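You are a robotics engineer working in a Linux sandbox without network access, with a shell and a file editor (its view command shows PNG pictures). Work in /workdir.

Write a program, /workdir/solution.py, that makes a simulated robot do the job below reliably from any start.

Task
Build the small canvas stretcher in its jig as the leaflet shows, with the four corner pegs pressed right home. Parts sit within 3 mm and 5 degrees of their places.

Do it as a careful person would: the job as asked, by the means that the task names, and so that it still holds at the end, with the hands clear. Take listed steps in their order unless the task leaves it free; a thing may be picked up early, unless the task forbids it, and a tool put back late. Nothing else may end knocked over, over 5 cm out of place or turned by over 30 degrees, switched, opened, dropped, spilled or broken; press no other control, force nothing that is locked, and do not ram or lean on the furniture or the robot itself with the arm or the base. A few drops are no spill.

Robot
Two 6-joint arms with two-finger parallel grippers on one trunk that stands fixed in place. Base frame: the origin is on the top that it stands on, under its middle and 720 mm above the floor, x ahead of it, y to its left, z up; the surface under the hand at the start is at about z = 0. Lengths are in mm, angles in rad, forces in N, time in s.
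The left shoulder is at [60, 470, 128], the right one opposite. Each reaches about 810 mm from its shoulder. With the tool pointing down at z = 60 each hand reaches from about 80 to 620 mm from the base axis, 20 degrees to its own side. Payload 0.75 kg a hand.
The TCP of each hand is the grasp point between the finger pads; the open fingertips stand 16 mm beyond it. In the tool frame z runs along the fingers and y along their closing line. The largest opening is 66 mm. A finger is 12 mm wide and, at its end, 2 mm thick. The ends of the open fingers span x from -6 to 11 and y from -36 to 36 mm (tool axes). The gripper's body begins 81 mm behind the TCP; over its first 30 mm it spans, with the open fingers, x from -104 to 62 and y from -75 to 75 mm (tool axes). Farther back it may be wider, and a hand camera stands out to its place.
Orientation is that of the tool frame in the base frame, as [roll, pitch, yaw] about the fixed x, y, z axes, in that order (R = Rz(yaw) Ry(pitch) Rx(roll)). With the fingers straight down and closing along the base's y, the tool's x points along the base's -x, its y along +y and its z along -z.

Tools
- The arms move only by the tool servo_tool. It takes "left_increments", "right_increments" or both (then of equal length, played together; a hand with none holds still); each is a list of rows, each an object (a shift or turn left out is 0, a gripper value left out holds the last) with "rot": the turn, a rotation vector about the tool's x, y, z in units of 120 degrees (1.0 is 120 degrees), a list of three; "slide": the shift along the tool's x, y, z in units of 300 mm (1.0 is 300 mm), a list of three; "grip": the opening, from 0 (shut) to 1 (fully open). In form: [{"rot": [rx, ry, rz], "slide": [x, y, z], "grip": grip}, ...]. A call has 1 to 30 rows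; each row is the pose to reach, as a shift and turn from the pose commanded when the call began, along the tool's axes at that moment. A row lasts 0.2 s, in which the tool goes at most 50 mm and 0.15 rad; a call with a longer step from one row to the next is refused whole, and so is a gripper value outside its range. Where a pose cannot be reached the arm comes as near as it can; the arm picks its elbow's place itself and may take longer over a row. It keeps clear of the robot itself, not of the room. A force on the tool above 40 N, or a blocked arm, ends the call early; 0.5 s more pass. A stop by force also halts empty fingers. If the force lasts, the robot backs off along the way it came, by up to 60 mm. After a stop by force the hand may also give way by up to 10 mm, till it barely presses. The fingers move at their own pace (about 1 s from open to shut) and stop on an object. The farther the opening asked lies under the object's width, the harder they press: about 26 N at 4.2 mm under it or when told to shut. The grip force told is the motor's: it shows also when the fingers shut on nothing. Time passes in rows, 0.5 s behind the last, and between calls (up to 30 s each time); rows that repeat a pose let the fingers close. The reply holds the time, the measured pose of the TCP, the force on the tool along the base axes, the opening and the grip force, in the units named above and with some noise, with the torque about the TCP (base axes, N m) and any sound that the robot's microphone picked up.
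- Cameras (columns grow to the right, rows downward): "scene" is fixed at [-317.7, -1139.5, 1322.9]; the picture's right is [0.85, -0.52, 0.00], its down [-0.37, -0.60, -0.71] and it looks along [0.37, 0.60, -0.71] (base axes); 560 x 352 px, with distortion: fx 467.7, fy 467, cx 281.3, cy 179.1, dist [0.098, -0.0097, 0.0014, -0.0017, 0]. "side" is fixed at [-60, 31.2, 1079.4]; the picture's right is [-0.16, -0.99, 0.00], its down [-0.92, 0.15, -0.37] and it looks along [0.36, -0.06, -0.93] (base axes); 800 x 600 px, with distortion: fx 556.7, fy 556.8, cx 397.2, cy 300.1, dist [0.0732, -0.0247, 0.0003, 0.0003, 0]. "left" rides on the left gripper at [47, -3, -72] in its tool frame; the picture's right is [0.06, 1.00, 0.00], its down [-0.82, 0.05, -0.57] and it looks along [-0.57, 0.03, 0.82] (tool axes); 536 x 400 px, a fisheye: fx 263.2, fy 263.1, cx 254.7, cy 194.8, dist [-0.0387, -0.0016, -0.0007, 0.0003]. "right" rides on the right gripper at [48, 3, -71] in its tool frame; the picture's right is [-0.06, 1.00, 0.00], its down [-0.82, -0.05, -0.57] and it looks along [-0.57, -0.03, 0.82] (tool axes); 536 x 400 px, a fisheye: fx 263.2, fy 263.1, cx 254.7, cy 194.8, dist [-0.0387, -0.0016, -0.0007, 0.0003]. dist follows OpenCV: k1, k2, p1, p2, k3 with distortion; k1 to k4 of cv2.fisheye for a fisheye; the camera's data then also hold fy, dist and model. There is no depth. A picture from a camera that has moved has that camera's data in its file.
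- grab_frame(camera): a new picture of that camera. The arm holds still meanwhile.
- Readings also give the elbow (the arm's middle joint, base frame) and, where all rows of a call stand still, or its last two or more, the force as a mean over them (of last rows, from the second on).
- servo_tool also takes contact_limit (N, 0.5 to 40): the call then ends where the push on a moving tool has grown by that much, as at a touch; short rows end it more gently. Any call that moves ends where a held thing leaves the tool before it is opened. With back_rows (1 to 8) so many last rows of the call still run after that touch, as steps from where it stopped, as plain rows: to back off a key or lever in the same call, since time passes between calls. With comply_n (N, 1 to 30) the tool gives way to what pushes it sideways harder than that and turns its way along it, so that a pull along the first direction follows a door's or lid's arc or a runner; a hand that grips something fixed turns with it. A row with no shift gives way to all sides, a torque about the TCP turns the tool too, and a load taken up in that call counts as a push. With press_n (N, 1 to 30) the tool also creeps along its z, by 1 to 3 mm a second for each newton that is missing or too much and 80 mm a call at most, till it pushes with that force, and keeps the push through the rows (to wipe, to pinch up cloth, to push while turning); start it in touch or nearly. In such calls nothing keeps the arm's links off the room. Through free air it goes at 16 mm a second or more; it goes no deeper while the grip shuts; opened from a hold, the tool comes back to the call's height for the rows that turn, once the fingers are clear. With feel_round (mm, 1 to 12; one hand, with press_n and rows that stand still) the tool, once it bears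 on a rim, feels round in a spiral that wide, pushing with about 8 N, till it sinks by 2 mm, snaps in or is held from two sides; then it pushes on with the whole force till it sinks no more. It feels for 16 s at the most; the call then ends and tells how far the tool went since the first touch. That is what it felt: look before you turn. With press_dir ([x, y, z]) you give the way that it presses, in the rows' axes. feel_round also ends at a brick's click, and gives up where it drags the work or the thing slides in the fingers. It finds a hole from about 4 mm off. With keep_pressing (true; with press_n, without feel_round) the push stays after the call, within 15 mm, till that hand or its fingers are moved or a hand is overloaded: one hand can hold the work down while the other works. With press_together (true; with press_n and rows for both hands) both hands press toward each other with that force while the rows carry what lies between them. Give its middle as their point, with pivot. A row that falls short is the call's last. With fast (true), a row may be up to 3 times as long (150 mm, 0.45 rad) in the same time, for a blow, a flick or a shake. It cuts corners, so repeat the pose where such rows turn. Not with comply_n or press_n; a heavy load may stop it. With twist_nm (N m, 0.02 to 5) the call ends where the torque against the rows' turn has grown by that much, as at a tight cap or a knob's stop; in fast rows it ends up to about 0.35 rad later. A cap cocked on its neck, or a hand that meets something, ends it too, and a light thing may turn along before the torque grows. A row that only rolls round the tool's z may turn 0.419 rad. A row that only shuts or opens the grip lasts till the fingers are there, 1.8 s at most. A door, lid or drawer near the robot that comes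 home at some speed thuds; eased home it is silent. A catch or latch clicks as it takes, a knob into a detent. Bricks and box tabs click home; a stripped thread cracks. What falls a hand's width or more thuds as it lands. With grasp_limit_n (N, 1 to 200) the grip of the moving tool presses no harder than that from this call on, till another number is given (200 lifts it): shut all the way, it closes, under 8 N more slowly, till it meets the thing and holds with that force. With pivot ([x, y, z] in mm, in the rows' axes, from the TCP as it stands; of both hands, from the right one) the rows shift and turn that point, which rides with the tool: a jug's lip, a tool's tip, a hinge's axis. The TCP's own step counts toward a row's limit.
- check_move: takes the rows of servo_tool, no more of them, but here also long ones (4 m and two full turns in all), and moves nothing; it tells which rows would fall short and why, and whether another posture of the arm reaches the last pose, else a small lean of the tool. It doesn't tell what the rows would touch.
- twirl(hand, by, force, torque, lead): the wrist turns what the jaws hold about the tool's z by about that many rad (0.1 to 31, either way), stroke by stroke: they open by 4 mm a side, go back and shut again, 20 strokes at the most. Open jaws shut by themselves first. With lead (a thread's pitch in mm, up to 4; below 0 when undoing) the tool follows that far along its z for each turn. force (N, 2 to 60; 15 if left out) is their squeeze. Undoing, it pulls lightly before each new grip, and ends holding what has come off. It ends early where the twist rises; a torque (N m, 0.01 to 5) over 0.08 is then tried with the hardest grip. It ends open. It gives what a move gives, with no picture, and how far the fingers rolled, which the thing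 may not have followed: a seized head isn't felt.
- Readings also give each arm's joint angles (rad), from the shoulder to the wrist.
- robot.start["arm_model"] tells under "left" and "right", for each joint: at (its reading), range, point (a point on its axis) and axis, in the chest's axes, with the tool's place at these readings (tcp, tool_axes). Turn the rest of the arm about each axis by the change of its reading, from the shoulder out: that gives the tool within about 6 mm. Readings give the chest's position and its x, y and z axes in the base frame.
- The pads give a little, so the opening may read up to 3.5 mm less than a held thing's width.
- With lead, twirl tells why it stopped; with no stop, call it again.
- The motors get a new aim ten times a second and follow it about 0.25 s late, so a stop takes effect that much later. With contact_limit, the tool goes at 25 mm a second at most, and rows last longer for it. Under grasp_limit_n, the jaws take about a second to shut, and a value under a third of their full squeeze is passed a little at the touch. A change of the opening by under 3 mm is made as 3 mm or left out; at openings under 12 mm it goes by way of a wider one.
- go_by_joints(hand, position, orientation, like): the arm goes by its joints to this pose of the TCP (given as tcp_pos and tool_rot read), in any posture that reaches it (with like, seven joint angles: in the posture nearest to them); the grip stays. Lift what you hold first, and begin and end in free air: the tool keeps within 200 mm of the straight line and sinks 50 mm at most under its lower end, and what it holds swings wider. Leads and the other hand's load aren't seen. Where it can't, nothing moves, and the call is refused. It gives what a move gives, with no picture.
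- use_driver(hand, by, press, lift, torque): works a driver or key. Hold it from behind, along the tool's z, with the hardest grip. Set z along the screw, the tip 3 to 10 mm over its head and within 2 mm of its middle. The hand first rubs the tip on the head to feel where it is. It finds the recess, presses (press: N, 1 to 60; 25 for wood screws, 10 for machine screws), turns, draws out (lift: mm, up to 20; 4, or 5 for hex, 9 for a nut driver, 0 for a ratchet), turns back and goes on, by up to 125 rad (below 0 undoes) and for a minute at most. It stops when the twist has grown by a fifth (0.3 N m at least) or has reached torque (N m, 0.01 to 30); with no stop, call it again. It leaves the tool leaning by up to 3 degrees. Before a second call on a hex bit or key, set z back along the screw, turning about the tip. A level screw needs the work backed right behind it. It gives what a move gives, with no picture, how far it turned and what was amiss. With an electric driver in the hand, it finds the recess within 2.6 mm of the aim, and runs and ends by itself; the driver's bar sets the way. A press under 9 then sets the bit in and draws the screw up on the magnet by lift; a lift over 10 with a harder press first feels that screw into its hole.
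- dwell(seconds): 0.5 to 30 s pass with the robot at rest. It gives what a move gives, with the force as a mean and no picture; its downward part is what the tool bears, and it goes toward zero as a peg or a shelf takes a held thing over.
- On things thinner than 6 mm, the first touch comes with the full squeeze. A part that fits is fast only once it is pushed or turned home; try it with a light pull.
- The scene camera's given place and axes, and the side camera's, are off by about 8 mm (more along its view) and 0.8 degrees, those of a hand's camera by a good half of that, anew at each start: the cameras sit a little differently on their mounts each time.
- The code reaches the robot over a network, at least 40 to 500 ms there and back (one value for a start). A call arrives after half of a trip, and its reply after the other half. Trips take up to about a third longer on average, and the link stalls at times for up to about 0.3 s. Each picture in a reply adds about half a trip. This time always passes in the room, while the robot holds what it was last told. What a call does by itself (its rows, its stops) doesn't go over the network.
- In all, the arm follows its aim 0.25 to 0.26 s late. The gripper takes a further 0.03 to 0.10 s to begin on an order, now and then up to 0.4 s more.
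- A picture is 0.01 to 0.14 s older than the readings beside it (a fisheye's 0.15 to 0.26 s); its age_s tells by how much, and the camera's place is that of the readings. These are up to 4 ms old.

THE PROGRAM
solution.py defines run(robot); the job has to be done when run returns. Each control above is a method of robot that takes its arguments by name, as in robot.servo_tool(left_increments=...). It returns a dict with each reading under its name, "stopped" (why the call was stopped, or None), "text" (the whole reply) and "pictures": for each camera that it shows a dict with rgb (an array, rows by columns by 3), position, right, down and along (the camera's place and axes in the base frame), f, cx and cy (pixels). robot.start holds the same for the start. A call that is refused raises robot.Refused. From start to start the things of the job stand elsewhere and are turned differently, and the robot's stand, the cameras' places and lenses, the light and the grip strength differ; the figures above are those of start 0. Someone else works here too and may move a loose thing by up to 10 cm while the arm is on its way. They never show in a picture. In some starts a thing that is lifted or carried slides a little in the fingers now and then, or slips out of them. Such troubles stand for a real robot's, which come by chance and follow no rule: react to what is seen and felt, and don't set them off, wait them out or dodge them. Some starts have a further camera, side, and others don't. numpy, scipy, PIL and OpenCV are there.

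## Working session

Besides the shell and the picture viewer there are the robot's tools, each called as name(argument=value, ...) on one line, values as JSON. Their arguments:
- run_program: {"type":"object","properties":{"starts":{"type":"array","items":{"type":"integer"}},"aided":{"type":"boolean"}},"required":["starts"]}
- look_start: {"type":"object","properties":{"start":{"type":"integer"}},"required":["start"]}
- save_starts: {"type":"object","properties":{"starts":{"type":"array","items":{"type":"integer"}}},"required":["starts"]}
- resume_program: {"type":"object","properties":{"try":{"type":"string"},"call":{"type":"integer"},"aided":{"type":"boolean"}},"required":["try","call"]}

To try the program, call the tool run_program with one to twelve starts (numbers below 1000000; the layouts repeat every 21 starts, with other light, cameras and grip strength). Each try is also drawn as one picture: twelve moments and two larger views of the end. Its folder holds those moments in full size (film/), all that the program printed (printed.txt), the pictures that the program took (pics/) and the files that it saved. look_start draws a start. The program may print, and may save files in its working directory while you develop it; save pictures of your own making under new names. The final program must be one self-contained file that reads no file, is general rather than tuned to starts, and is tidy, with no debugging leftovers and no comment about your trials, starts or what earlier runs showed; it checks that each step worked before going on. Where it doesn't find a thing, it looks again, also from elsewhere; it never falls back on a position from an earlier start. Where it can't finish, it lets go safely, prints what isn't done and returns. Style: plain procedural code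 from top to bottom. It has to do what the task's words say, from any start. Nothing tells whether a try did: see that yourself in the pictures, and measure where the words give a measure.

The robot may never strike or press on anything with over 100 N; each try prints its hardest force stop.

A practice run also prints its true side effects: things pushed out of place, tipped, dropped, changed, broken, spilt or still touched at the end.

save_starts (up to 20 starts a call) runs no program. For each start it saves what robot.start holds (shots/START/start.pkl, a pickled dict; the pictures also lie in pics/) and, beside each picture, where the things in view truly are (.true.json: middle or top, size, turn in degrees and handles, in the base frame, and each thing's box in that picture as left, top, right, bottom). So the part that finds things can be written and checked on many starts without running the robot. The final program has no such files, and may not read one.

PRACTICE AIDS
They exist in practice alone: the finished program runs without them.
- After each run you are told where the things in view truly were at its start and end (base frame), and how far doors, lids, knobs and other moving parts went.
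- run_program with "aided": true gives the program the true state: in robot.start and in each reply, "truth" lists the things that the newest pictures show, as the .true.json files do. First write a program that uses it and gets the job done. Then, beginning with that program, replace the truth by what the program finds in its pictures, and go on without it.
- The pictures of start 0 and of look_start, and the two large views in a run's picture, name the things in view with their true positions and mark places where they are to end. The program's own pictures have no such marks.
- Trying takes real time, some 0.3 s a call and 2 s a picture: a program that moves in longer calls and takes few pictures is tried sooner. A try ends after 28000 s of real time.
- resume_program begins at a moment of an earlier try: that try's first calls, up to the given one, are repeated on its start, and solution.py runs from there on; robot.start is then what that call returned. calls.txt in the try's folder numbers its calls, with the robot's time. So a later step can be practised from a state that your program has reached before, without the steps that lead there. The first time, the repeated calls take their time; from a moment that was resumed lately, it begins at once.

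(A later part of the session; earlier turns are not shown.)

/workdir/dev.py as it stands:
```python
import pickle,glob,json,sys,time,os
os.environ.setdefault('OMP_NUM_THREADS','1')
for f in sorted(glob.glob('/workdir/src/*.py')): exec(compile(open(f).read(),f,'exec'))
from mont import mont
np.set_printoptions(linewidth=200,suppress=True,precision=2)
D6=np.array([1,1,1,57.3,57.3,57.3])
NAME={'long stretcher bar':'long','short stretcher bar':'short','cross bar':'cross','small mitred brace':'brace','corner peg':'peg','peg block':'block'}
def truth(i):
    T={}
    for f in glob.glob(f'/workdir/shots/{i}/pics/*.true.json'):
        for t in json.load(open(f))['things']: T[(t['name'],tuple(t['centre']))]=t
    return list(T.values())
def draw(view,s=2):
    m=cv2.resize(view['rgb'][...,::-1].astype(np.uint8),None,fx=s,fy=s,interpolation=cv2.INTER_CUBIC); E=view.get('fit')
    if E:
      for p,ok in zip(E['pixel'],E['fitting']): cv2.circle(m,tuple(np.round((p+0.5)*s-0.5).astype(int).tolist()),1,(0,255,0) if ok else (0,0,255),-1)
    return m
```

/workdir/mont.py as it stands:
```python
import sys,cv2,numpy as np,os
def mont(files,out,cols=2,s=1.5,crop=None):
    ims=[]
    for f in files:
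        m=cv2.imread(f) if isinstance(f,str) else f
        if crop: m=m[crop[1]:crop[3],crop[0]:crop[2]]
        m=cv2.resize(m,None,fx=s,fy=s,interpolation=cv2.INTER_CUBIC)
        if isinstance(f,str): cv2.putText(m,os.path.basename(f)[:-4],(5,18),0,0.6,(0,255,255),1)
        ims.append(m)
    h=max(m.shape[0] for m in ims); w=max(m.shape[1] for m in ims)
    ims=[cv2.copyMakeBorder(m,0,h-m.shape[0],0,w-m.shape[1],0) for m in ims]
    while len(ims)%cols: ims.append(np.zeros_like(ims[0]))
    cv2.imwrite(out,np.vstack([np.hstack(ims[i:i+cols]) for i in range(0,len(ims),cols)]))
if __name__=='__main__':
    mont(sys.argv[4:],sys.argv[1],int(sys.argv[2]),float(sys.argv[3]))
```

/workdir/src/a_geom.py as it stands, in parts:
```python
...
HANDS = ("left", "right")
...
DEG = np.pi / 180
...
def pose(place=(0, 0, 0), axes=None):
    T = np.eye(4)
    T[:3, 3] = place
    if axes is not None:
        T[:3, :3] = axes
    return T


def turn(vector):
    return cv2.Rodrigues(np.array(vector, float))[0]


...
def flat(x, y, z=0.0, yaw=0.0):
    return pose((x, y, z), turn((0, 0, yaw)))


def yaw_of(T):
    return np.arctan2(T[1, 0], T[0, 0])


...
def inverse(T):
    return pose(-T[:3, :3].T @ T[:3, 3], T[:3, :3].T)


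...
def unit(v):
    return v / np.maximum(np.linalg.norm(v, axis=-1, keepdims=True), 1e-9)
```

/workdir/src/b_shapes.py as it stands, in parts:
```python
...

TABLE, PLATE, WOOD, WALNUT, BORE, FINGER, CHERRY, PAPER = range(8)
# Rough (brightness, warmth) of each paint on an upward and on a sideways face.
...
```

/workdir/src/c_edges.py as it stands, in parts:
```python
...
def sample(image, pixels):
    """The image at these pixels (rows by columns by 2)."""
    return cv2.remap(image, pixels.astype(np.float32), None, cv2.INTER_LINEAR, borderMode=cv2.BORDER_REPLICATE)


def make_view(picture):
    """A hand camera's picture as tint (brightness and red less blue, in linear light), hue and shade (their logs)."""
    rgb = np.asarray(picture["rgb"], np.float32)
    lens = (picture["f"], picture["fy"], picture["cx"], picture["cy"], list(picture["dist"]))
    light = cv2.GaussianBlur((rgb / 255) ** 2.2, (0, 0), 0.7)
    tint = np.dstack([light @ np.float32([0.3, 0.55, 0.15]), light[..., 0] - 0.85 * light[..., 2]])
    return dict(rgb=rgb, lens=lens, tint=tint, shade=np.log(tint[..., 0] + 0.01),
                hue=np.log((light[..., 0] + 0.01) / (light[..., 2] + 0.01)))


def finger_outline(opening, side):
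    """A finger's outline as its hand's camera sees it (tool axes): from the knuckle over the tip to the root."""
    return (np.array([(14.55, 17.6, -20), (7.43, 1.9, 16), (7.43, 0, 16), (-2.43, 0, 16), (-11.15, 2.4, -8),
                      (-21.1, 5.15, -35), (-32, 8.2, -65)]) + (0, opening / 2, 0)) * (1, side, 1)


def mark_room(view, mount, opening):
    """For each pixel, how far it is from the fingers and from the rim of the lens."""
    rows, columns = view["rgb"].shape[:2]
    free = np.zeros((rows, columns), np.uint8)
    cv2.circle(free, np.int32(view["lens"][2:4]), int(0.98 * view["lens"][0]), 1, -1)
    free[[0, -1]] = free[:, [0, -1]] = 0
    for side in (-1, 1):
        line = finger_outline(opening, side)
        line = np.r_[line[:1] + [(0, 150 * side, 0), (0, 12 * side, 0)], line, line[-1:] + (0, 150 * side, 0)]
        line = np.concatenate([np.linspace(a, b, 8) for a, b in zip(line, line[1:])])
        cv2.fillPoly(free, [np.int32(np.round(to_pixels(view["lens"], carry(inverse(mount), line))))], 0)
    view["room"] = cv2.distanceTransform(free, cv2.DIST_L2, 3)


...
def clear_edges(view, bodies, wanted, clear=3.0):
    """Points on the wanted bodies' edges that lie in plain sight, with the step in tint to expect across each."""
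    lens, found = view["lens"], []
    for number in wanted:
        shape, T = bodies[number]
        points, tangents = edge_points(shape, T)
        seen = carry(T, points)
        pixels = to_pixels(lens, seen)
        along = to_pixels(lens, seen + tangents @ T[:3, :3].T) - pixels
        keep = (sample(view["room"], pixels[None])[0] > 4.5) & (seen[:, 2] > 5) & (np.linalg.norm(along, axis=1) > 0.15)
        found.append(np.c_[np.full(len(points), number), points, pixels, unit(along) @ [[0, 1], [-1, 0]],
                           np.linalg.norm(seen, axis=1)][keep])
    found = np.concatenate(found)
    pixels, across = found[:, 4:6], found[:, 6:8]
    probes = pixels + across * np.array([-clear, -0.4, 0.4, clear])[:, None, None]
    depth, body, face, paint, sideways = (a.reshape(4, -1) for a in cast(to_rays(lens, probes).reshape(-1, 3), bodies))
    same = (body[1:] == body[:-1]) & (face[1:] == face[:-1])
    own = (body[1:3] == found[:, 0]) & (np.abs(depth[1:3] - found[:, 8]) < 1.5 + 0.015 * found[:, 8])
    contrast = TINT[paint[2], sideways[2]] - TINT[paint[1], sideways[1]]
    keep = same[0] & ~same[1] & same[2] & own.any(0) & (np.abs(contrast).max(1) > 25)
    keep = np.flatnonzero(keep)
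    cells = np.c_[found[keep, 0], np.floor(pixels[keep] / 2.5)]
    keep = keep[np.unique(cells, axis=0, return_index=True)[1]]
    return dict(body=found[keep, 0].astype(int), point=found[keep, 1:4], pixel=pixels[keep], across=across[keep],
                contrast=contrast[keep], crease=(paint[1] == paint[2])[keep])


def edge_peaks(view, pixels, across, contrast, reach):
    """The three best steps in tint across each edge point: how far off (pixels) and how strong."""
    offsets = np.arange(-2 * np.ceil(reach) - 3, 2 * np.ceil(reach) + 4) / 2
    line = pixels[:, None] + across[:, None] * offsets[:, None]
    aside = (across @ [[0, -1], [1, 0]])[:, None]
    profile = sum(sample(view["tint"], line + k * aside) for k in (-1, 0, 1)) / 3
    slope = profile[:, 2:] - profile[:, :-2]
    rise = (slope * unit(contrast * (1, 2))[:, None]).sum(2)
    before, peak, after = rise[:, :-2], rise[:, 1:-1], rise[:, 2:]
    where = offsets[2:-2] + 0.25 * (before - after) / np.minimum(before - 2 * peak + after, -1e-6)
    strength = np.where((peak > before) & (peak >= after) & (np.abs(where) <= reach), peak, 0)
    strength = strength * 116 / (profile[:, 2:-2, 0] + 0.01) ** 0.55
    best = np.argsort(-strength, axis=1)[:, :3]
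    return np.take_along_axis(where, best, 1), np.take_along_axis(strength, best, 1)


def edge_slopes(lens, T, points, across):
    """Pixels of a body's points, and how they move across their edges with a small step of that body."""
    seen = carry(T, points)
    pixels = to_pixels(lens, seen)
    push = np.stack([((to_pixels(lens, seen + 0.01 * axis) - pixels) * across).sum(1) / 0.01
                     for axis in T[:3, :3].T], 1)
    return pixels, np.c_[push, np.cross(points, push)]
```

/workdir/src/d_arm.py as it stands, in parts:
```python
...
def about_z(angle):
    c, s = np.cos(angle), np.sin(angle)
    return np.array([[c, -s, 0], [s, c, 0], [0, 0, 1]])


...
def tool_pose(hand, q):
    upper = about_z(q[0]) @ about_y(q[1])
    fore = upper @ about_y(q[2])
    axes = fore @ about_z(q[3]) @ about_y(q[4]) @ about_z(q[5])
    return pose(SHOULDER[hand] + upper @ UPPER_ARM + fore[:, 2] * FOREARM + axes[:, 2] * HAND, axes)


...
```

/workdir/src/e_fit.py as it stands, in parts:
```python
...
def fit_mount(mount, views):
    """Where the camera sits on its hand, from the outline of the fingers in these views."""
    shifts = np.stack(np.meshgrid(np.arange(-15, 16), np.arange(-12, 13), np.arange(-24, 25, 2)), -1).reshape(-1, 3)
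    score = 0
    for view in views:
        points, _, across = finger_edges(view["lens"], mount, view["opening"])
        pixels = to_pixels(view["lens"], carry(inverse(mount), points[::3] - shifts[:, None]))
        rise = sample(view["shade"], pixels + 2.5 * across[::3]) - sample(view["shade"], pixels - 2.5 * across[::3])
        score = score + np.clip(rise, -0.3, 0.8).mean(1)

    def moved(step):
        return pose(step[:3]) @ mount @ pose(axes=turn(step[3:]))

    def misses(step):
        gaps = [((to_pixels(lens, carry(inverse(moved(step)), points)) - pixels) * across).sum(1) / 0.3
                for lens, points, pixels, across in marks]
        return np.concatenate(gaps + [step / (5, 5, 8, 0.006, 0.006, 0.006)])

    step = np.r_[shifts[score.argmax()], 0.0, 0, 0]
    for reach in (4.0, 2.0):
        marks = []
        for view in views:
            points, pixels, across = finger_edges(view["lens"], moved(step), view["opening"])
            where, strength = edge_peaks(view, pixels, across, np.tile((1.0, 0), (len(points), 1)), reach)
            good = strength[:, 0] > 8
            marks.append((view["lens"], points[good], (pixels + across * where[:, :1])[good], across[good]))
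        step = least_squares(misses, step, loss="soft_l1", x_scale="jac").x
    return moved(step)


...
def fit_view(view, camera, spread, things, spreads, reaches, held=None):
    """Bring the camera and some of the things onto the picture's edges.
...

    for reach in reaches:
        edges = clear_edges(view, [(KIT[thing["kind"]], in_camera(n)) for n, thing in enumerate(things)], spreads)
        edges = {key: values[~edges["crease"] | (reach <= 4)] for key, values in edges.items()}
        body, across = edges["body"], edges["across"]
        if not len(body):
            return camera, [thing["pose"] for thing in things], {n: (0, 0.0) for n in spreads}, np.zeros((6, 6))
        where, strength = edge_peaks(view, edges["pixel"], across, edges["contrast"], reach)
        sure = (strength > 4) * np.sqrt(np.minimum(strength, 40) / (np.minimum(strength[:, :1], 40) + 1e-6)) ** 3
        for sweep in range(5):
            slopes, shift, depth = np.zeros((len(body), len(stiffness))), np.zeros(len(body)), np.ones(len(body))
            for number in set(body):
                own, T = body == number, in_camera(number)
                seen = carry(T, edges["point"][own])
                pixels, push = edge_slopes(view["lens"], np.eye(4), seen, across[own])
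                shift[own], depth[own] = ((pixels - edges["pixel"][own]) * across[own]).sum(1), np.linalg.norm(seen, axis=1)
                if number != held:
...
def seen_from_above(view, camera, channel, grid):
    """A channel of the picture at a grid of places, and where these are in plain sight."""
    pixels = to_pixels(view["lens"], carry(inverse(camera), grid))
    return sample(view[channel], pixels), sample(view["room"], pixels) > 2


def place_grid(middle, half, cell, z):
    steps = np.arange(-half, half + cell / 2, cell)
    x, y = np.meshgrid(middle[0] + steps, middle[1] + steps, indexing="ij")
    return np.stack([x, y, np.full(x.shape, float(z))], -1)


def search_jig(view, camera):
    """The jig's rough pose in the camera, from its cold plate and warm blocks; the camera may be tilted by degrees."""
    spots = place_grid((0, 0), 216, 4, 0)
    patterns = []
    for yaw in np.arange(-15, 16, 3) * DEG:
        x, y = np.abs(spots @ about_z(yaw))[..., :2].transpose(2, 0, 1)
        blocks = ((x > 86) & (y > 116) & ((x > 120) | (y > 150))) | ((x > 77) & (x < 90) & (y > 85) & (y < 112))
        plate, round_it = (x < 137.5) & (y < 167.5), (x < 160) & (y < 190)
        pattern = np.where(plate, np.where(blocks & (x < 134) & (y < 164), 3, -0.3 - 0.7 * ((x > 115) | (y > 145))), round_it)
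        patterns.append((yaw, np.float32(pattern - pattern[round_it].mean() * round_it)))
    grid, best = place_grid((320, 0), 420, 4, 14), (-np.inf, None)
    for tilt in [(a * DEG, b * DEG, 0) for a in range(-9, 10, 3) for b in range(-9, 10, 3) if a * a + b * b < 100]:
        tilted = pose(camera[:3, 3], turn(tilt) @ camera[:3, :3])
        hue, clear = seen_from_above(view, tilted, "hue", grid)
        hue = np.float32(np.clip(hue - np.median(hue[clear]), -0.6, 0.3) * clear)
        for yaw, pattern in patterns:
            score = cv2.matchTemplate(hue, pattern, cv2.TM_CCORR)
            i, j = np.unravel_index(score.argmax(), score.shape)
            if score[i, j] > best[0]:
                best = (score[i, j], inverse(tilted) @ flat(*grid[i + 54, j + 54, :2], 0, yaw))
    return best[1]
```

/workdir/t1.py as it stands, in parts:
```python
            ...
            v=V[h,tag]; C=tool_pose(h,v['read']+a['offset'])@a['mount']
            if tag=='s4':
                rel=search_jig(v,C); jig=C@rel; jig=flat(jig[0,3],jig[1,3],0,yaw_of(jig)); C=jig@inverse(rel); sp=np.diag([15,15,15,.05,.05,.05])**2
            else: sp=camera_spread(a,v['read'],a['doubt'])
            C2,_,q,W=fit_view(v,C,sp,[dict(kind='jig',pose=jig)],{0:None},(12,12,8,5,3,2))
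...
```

View /workdir/w/a.png

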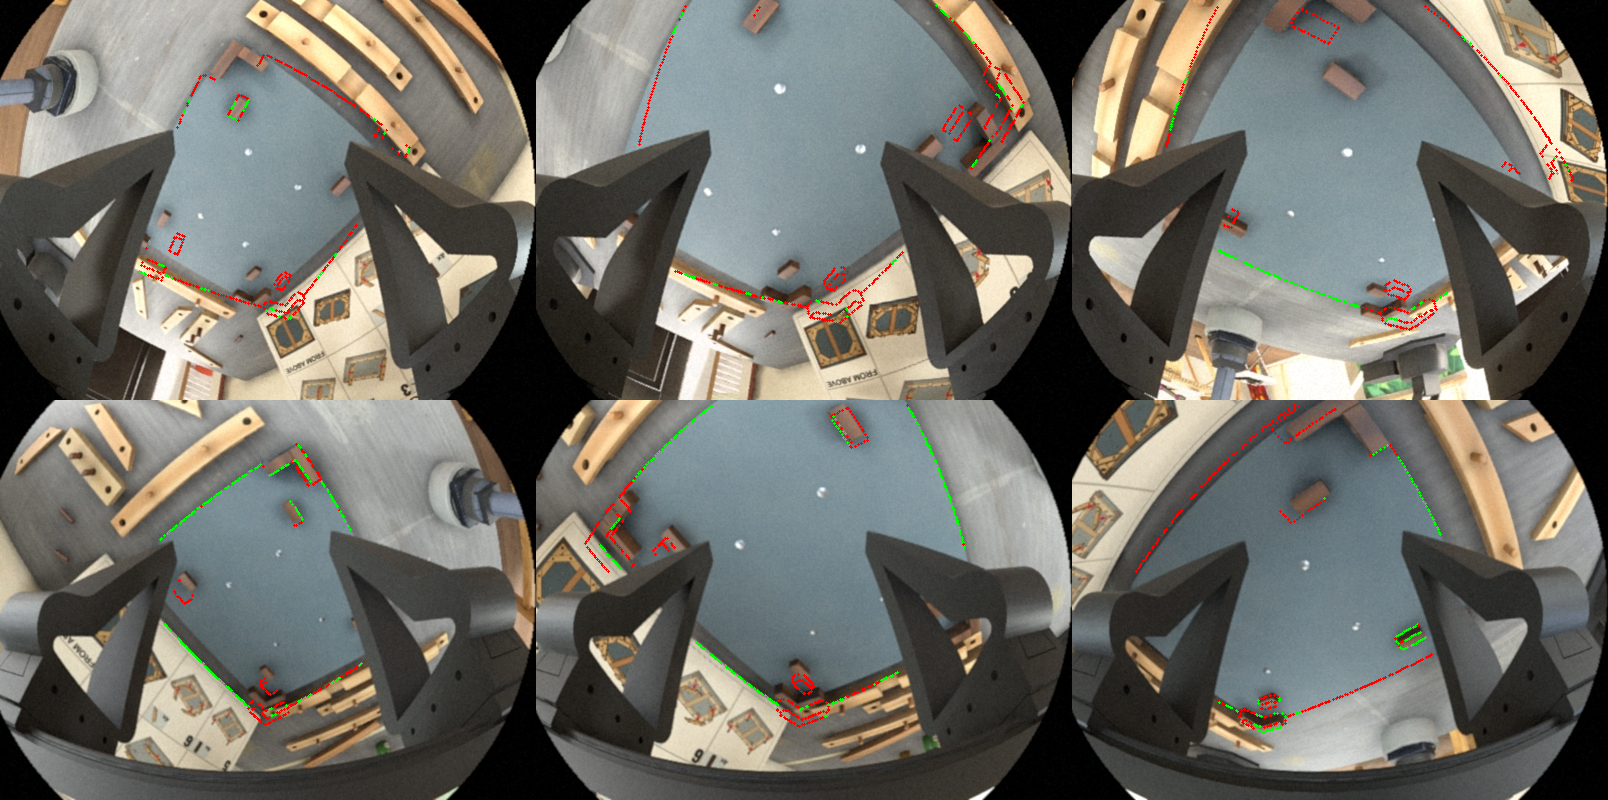

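```bash
cd /workdir; python3 - <<'E'
s=open('/workdir/src/e_fit.py').read()
a=s.index('def search_jig')
s=s[:a]+'''def search_jig(view, camera):
    """The jig's pose and the camera's, from the cold plate and its warm blocks; the camera may be off by degrees."""
    spots, patterns = place_grid((0, 0), 216, 4, 0), []
    for yaw in np.arange(-15, 16, 3) * DEG:
        x, y = np.abs(spots @ about_z(yaw))[..., :2].transpose(2, 0, 1)
        blocks = ((x > 86) & (y > 116) & ((x > 120) | (y > 150))) | ((x > 77) & (x < 90) & (y > 85) & (y < 112))
        plate, near = (x < 137.5) & (y < 167.5), (x < 160) & (y < 190)
        pattern = np.where(plate, np.where(blocks & (x < 134) & (y < 164), 3, -0.3 - 0.7 * ((x > 115) | (y > 145))), near)
        patterns.append((yaw, np.float32(pattern - pattern[near].mean() * near)))
    grid, guesses = place_grid((320, 0), 420, 4, 14), []
    for tilt in [(a * DEG, b * DEG, 0) for a in range(-9, 10, 3) for b in range(-9, 10, 3) if a * a + b * b < 100]:
        tilted = pose(camera[:3, 3], turn(tilt) @ camera[:3, :3])
        hue, clear = seen_from_above(view, tilted, "hue", grid)
        hue = np.float32(np.clip(hue - np.percentile(hue[clear], 8) - 0.3, -0.2, 0.2) * clear)
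        for yaw, pattern in patterns:
            score = cv2.matchTemplate(hue, pattern, cv2.TM_CCORR)
            i, j = np.unravel_index(score.argmax(), score.shape)
            guesses.append((score[i, j], flat(*grid[i + 54, j + 54, :2], 0, yaw), tilted))
    spread = np.diag([15, 15, 15, 0.05, 0.05, 0.05]) ** 2
    for _, jig, tilted in sorted(guesses, key=lambda guess: -guess[0])[:6]:
        fitted, _, shares, weight = fit_view(view, tilted, spread, [dict(kind="jig", pose=jig)], {0: None}, (12, 12, 8, 5, 3, 2))
        if shares[0][0] > 150 and shares[0][1] > 0.72:
            return jig, fitted, weight
    return None
'''
open('/workdir/src/e_fit.py','w').write(s)
s=open('/workdir/src/c_edges.py').read()
s=s.replace('''    for side in (-1, 1):
        line = finger_outline(opening, side)
        line = np.r_[line[:1] + [(0, 150 * side, 0), (0, 12 * side, 0)], line, line[-1:] + (0, 150 * side, 0)]
        line = np.concatenate''','''    outlines = [np.array([(-17, -150, -60), (-17, 0, -60), (-17, 150, -60), (-17, 150, -120), (-17, -150, -120)])]
    for side in (-1, 1):
        line = finger_outline(opening, side)
        outlines.append(np.r_[line[:1] + [(0, 150 * side, 0), (0, 12 * side, 0)], line, line[-1:] + (0, 150 * side, 0)])
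    for line in outlines:
        line = np.concatenate''').replace("how far it is from the fingers and","how far it is from the gripper and")
open('/workdir/src/c_edges.py','w').write(s)
s=open('t1.py').read()
s=s.replace("""            if tag=='s4':
                rel=search_jig(v,C); jig=C@rel; jig=flat(jig[0,3],jig[1,3],0,yaw_of(jig)); C=jig@inverse(rel); sp=np.diag([15,15,15,.05,.05,.05])**2
""","""            if tag=='s4':
                jig,C,W=search_jig(v,C); sp=np.diag([15,15,15,.05,.05,.05])**2
""")
open('t1.py','w').write(s)
E
python3 t1.py 0 1 3 4 6 7 > w/o1 & python3 t1.py 9 11 13 14 16 19 > w/o2; wait; cat w/o1 w/o2 | grep -v res | cut -c1-140 | grep -A2 -E '^(6|0) left'; cat w/o1 w/o2 | grep jig | cut -c1-32 | tr '\n' ' '
python3 - <<'E'
from dev import *
ims=[]
for i in (0,4,6,7,16,19):
    arms,jig,V=pickle.load(open(f'w/cal{i}.pkl','rb')); a=arms[1]; v=V['right','s1']
    C=tool_pose('right',v['read']+a['offset'])@a['mount']; g=place_grid((400,-350),300,2,10)
    h,c=seen_from_above(v,C,'hue',g); s,_=seen_from_above(v,C,'shade',g); rgb,_=seen_from_above(v,C,'rgb',g)
    h=h-np.median(h[c]); s=s-np.median(s[c])
    G=lambda x:cv2.cvtColor(np.uint8(np.clip(x,0,255))*c,cv2.COLOR_GRAY2BGR)
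    ims.append(np.vstack([np.uint8(rgb[...,::-1]),G(80+h*110),G(110+s*80)]))
cv2.imwrite('w/a.png',np.hstack(ims))
E
```

```text
0 left [ 5.06  2.03  0.25 -0.63 -0.26 -0.65] ['315/0.91/0.7', '453/0.88/8.7', '340/0.91/3.3', '338/0.86/1.6', '491/0.88/0.9'] [322.13 -53.19
0 right [-4.96  4.63  3.85  0.36  0.42  0.58] ['396/0.94/0.4', '430/0.96/0.8', '375/0.90/1.8', '382/0.95/1.0', '396/0.93/1.1'] [333.38 -51.1
   jig [329.53 -49.17] 0.39 [array([ 0.83, -0.09, -0.07, -0.61,  1.13, -8.23]), array([ 0.5 ,  0.26, -0.08, -1.11, -0.48, -0.15])] t 2.5
--
6 left [-5.41 -1.42 -0.7   0.39  0.02  0.01] ['364/0.77/0.2', '411/0.80/0.5', '365/0.69/1.1', '402/0.57/7.4', '372/0.76/2.6'] [319.28  -4.45
6 right [ -0.88   1.87 -11.51  -0.14  -0.21   0.17] ['309/0.55/20.5', '425/0.42/10.5', '397/0.53/15.0', '375/0.53/5.6', '365/0.42/6.9'] [331
   jig [334.21  -6.5 ] 0.3 [array([ 1.1 ,  0.44, -0.66, -3.55, -1.38,  0.13]), array([ 0.37,  2.45, -3.46, -2.42,  2.39, -1.15])] t 2.5
   jig [329.53 -49.17] 0.39 [arr    jig [329.41   2.8 ] 0.85 [arr    jig [333.16   0.63] 0.39 [arr    jig [334.1    1.74] 0.64 [arr    jig [334.21  -6.5 ] 0.3 [arra    jig [328.52   0.58] 0.41 [arr    jig [279.6   -0.28] 0.13 [arr    jig [320.93   1.13] 0.21 [arr    jig [328.91   1.69] 0.7 [arra    jig [327.19   3.35] 0.25 [arr    jig [327.84   2.24] 0.45 [arr    jig [327.09 -96.94] 0.14 [arr 
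```

View /workdir/w/a.png

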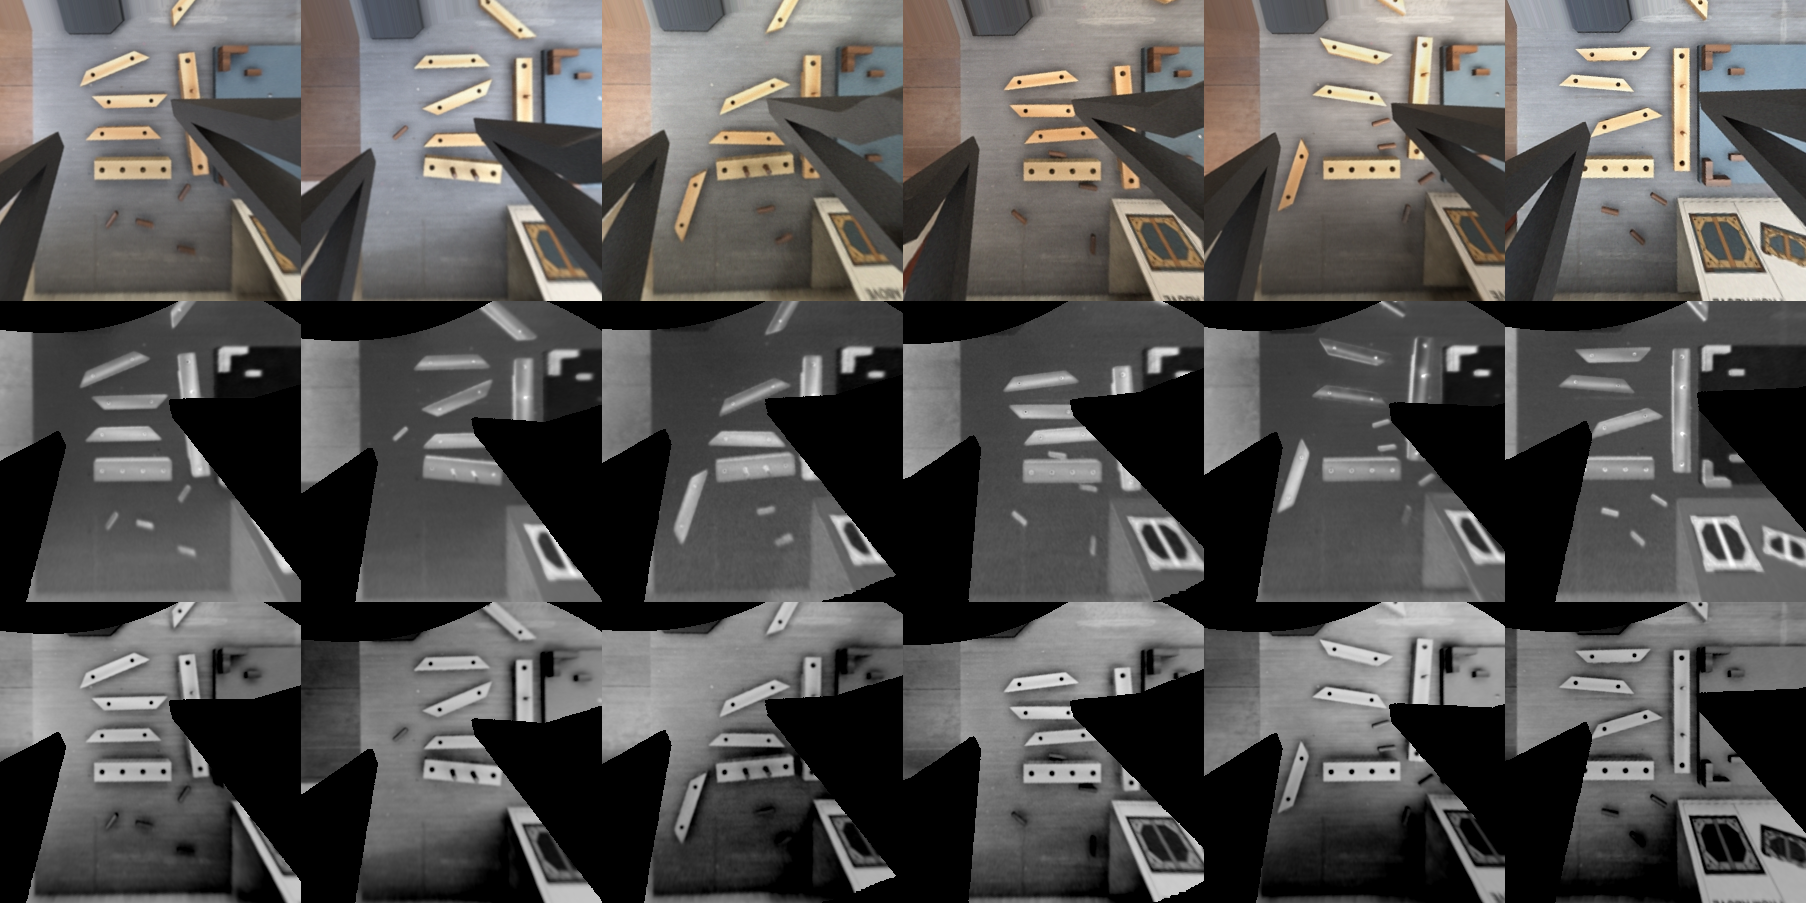

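```bash
cd /workdir; python3 - <<'E'
from dev import *
arms,jig,V=pickle.load(open('w/cal6.pkl','rb'))
ims=[draw(V[h,t],2)[:700,60:1000] for h in HANDS for t in ('s4','j2')]
cv2.imwrite('w/a.png',np.vstack([np.hstack(ims[:2]),np.hstack(ims[2:])]))
for i in (0,6,7):
    arms,jig,V=pickle.load(open(f'w/cal{i}.pkl','rb')); print(V['left','j1']['lens'],V['right','j1']['lens'])
E
```

```text
(263.2, 263.1, 254.7, 194.8, [np.float64(-0.0387), np.float64(-0.0016), np.float64(-0.0007), np.float64(0.0003)]) (263.2, 263.1, 254.7, 194.8, [np.float64(-0.0387), np.float64(-0.0016), np.float64(-0.0007), np.float64(0.0003)])
(263.2, 263.1, 254.7, 194.8, [np.float64(-0.0387), np.float64(-0.0016), np.float64(-0.0007), np.float64(0.0003)]) (263.2, 263.1, 254.7, 194.8, [np.float64(-0.0387), np.float64(-0.0016), np.float64(-0.0007), np.float64(0.0003)])
(263.2, 263.1, 254.7, 194.8, [np.float64(-0.0387), np.float64(-0.0016), np.float64(-0.0007), np.float64(0.0003)]) (263.2, 263.1, 254.7, 194.8, [np.float64(-0.0387), np.float64(-0.0016), np.float64(-0.0007), np.float64(0.0003)])
```

View /workdir/w/a.png

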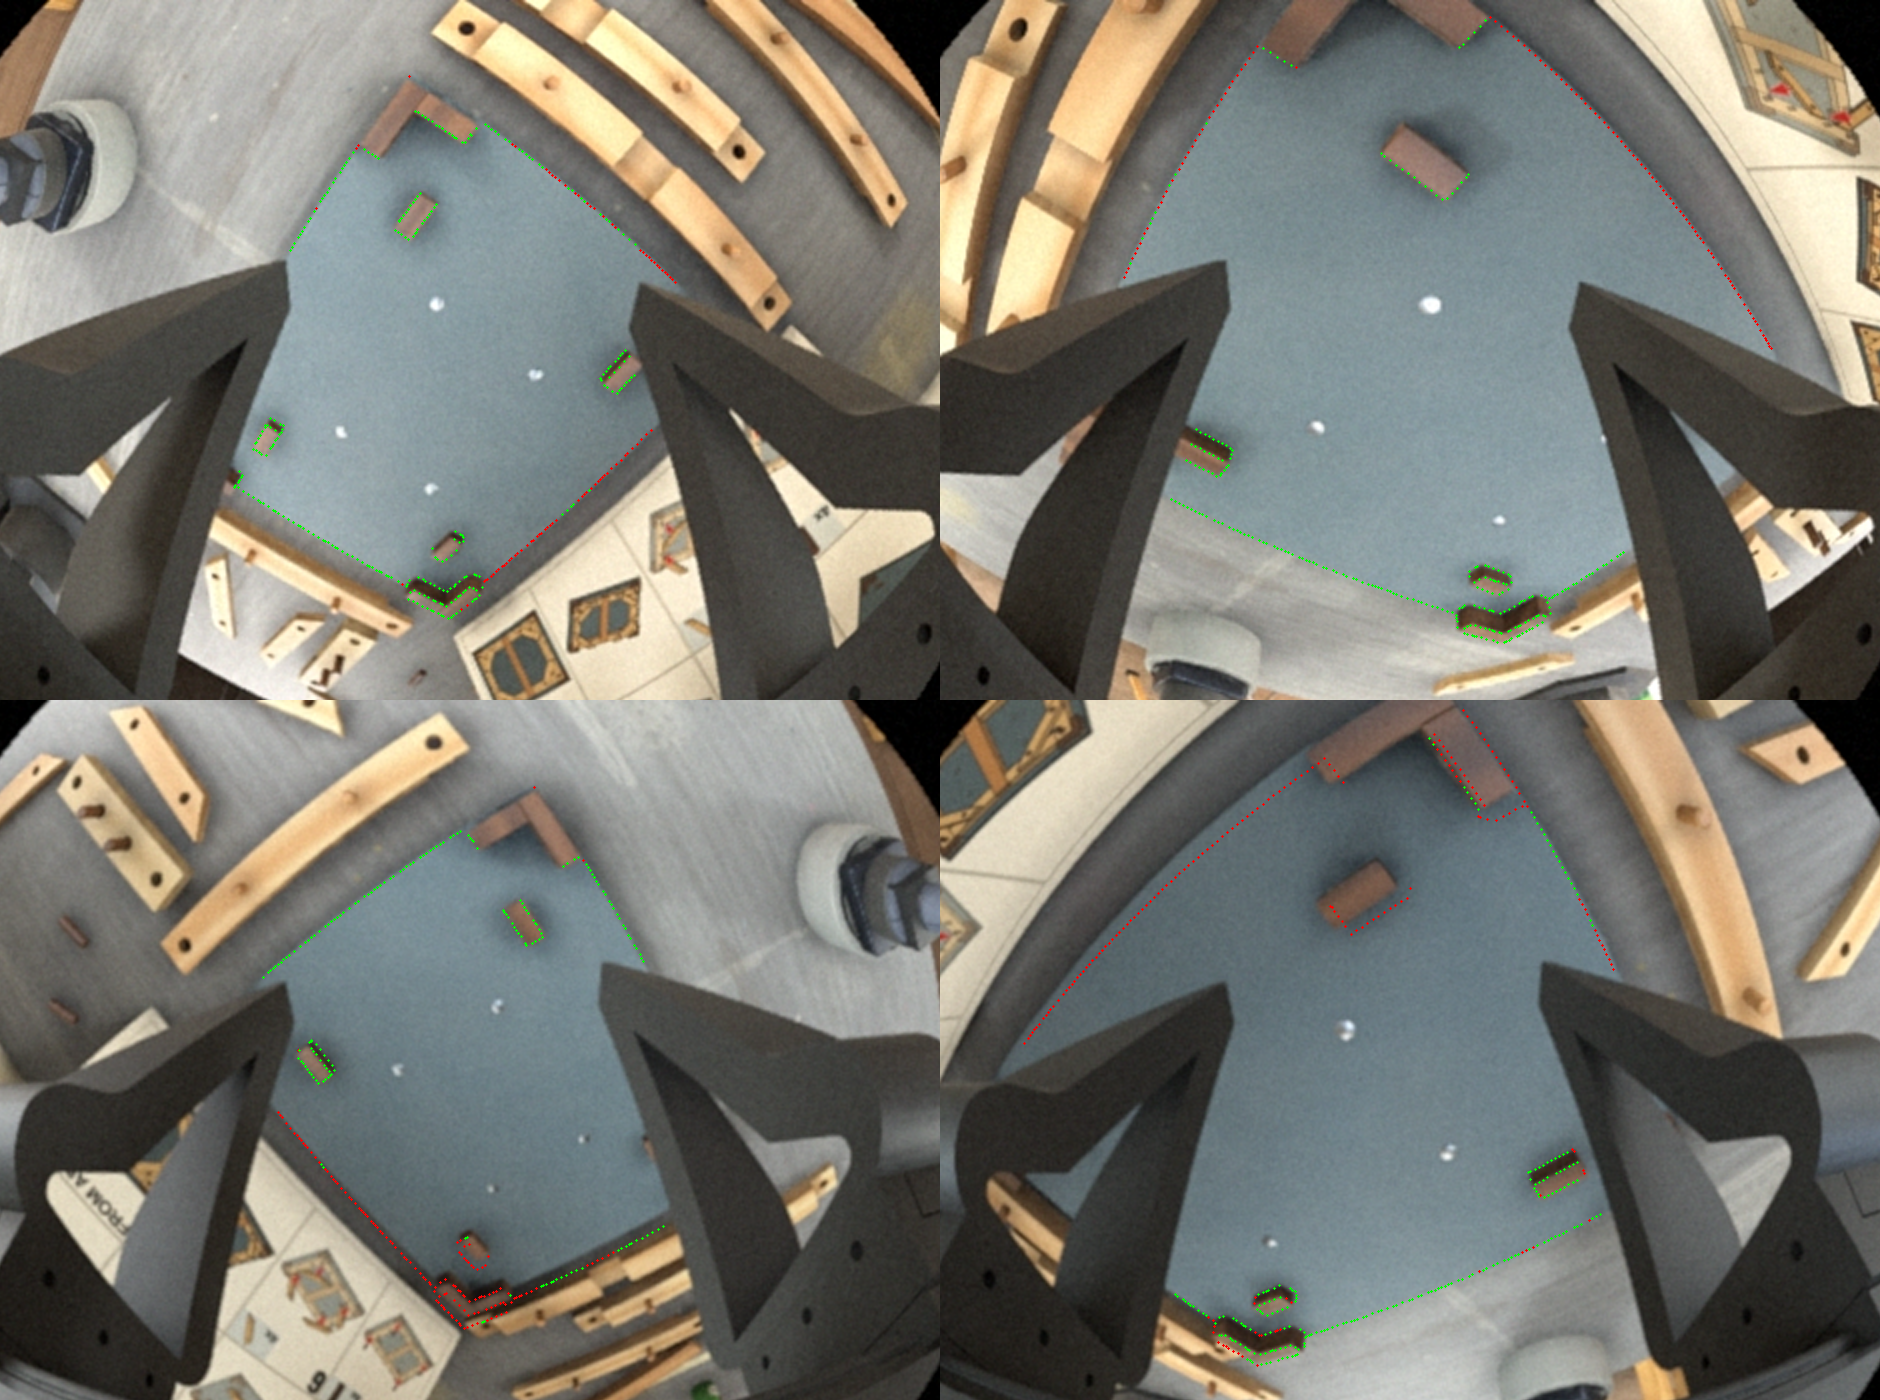

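```bash
cd /workdir; python3 - <<'E'
s=open('/workdir/src/b_shapes.py').read()
a=s.index('TABLE, PLATE'); b=s.index('def box')
s=s[:a]+'''TABLE, PLATE, WOOD, WALNUT, BORE, CHERRY = range(6)
# Rough shade and hue (log of brightness, log of red over blue) of each paint on an upward and on a sideways face.
TINT = np.array([[(0, 0), (0, 0)], [(0, -0.6), (-1.0, -0.4)], [(1.1, 1.0), (0.2, 1.4)], [(-0.3, 0.9), (-1.3, 1.0)],
                 [(-1.6, 1.1), (-1.6, 1.1)], [(0.6, 1.4), (-0.2, 1.7)]])


'''+s[b:]
open('/workdir/src/b_shapes.py','w').write(s)
s=open('/workdir/src/c_edges.py').read()
a=s.index('def make_view'); b=s.index('def finger_outline')
s=s[:a]+'''def make_view(picture):
    """A hand camera's picture: shade and hue, and behind them brightness and red less blue in linear light."""
    rgb = np.asarray(picture["rgb"], np.float32)
    lens = (picture["f"], picture["fy"], picture["cx"], picture["cy"], list(picture["dist"]))
    light = cv2.GaussianBlur((rgb / 255) ** 2.2, (0, 0), 0.7)
    red, bright, blue = light[..., 0], light @ np.float32([0.3, 0.55, 0.15]), light[..., 2]
    shade, hue = np.log(bright + 0.01), np.log((red + 0.01) / (blue + 0.01))
    return dict(rgb=rgb, lens=lens, shade=shade, hue=hue, tint=np.dstack([shade, hue, bright, red - blue]))


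'''+s[b:]
s=s.replace("(np.abs(contrast).max(1) > 25)","(np.abs(contrast).max(1) > 0.3)")
a=s.index('def edge_peaks'); b=s.index('def edge_slopes')
s=s[:a]+'''def edge_peaks(view, pixels, across, contrast, reach):
    """The three best steps across each edge point: how far off (pixels), and how strong in the way expected."""
    offsets = np.arange(-2 * np.ceil(reach) - 4, 2 * np.ceil(reach) + 5) / 2
    line = pixels[:, None] + across[:, None] * offsets[:, None]
    aside = (across @ [[0, -1], [1, 0]])[:, None]
    profile = sum(sample(view["tint"], line + k * aside) for k in (-1, 0, 1)) / 3
    steep = np.linalg.norm(profile[:, 3:-1, 2:] - profile[:, 1:-3, 2:], axis=2)
    before, peak, after = steep[:, :-2], steep[:, 1:-1], steep[:, 2:]
    where = offsets[3:-3] + 0.25 * (before - after) / np.minimum(before - 2 * peak + after, -1e-6)
    rise = ((profile[:, 6:, :2] - profile[:, :-6, :2]) * (1, 1.5) * unit(contrast)[:, None]).sum(2)
    strength = np.where((peak > before) & (peak >= after) & (np.abs(where) <= reach), np.maximum(rise, 0), 0)
    best = np.argsort(-strength, axis=1)[:, :3]
    return np.take_along_axis(where, best, 1), np.take_along_axis(strength, best, 1)


'''+s[b:]
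open('/workdir/src/c_edges.py','w').write(s)
s=open('/workdir/src/e_fit.py').read()
s=s.replace("good = strength[:, 0] > 8","good = strength[:, 0] > 0.25")
s=s.replace("sure = (strength > 4) * np.sqrt(np.minimum(strength, 40) / (np.minimum(strength[:, :1], 40) + 1e-6)) ** 3","sure = (strength > 0.13) * (np.minimum(strength, 0.6) / (np.minimum(strength[:, :1], 0.6) + 1e-6)) ** 1.5")
open('/workdir/src/e_fit.py','w').write(s)
E
python3 t1.py 0 1 3 4 6 7 > w/o1 & python3 t1.py 9 11 13 14 16 19 > w/o2; wait; cat w/o1 w/o2 | grep -v res | grep -v jig | cut -c1-130 ; cat w/o1 w/o2 | grep jig | cut -c8-30 | tr '\n' ' '; cat w/o1 w/o2 | grep res | tr -d '[]' | awk '{for(i=2;i<=7;i++)s[i]+=$i/24}END{for(i=2;i<=7;i++)printf "%.2f ",s[i]}'
```

```text
0 left [ 5.07  2.07  0.17 -0.63 -0.26 -0.62] ['317/0.93/0.5', '451/0.93/8.9', '349/0.89/3.2', '339/0.94/1.5', '489/0.89/0.9'] [322
0 right [-4.98  4.7   3.8   0.39  0.43  0.61] ['390/0.99/0.4', '432/0.99/0.6', '371/0.98/1.7', '383/0.95/0.8', '396/0.91/1.2'] [33
1 left [-0.57  1.1  -2.06 -0.18  0.37  0.16] ['390/0.96/0.2', '453/0.98/3.7', '418/0.94/2.5', '436/0.98/1.7', '383/0.96/1.0'] [323
1 right [ 0.39  3.06 -2.84  0.35 -0.14 -0.24] ['357/0.98/0.2', '436/0.98/2.1', '361/0.96/1.9', '400/0.99/1.6', '386/0.96/1.1'] [33
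3 left [ 5.42  2.25 -6.27 -0.65  0.16 -0.33] ['348/0.97/0.2', '459/0.98/2.0', '350/0.98/1.8', '419/0.96/1.9', '406/0.97/0.6'] [328
3 right [-3.81  3.5  -4.81 -0.25 -0.45  0.44] ['342/0.96/0.4', '420/0.93/1.1', '356/0.94/1.0', '412/0.94/1.1', '377/0.93/0.8'] [33
4 left [-3.24 -0.24  1.88 -0.71 -0.11  0.05] ['397/0.98/0.1', '437/0.99/2.8', '405/0.97/1.5', '423/0.99/1.5', '381/0.95/1.0'] [331
4 right [ 7.38 -0.72 -7.78 -0.06 -0.31  0.08] ['371/0.96/0.4', '439/0.97/0.8', '348/0.99/1.0', '579/0.94/0.9', '388/0.93/1.1'] [34
6 left [-5.42 -1.39 -0.76  0.39  0.03  0.04] ['360/0.98/0.1', '412/0.97/0.4', '358/0.92/0.7', '416/0.94/1.5', '370/0.93/1.5'] [325
6 right [ -0.85   1.85 -11.57  -0.15  -0.23   0.16] ['325/0.95/0.3', '427/0.96/2.4', '344/0.97/1.7', '401/0.95/2.0', '359/0.91/1.4
7 left [-0.08  1.41  0.92 -0.02  0.08  0.28] ['393/0.96/0.1', '465/0.96/2.9', '417/0.97/1.4', '434/0.98/1.5', '391/0.92/0.9'] [331
7 right [  0.04  -3.58 -11.24   0.24   0.08  -0.2 ] ['342/0.99/0.2', '452/0.99/3.5', '418/0.95/2.1', '415/0.96/1.7', '339/0.99/0.9
9 left [-1.51  0.73  2.43  0.12  0.27 -1.05] ['393/0.95/0.3', '440/0.93/3.1', '378/0.94/2.3', '473/0.98/1.5', '361/0.92/1.2'] [280
9 right [-4.88  2.32  0.93  0.02 -0.05 -0.03] ['397/0.98/0.3', '431/0.97/0.5', '322/0.98/1.2', '393/0.95/1.4', '348/0.89/0.8'] [27
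11 left [-4.43  4.65  2.81 -0.1   0.14  0.13] ['400/0.97/0.1', '448/0.98/0.7', '421/0.94/0.9', '361/0.98/1.5', '379/0.97/0.6'] [32
11 right [ 3.15 -3.03  0.85 -0.12  0.28 -0.05] ['388/0.93/0.1', '442/0.98/3.9', '422/0.95/2.0', '433/0.95/2.1', '397/0.96/1.0'] [3
13 left [-2.28  1.42 -1.16 -0.51 -0.02 -0.2 ] ['360/0.99/0.4', '430/0.96/0.3', '404/0.97/2.1', '359/0.96/2.2', '374/0.99/1.6'] [33
13 right [-0.28  1.85  0.56 -0.53  0.1  -0.21] ['360/0.98/0.3', '454/0.93/2.2', '404/0.97/2.2', '511/0.96/1.9', '355/0.99/1.3'] [3
14 left [ 0.65  0.8  -6.66  0.35  0.01  0.13] ['361/0.94/0.2', '423/0.92/2.1', '345/0.99/2.1', '393/0.95/1.1', '382/0.97/0.9'] [33
14 right [-0.67 -1.84  0.07 -0.12 -0.2   0.5 ] ['399/0.97/0.1', '460/0.93/0.7', '363/0.99/1.0', '414/1.00/1.1', '401/0.95/0.8'] [3
16 left [-0.45 -0.3  -0.97 -0.66  0.14 -0.18] ['365/0.98/0.1', '461/0.96/2.6', '407/0.94/0.5', '433/0.98/1.2', '368/0.95/1.3'] [33
16 right [-1.18 -7.    7.6  -0.54  0.1  -0.38] ['415/0.96/0.0', '452/0.95/0.9', '413/0.94/2.3', '392/0.99/2.2', '396/0.93/1.3'] [3
19 left [ 1.08 -2.05 -4.87 -0.83  0.09 -0.37] ['294/0.95/0.6', '567/0.97/2.3', '516/0.99/1.1', '333/0.96/1.0', '425/0.87/1.1'] [ 3
19 right [-6.45 -0.29  2.35 -0.1   0.2   0.07] ['498/1.00/0.0', '380/0.97/0.8', '342/0.96/1.4', '403/0.98/1.1', '281/0.96/0.9'] [3
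[329.25 -49.36] 0.36 [a [329.8    2.49] 0.81 [a [333.47   0.34] 0.35 [a [334.73   1.69] 0.67 [a [332.27  -3.31] -0.09 [ [328.74   0.23] 0.39 [a [279.18  -0.66] 0.05 [a [320.67   0.87] 0.28 [a [329.06   1.37] 0.69 [a [326.84   3.56] 0.27 [a [326.91   2.05] 0.46 [a [326.96 -96.89] 0.25 [a 0.83 0.76 0.82 0.17 0.18 0.11 
```

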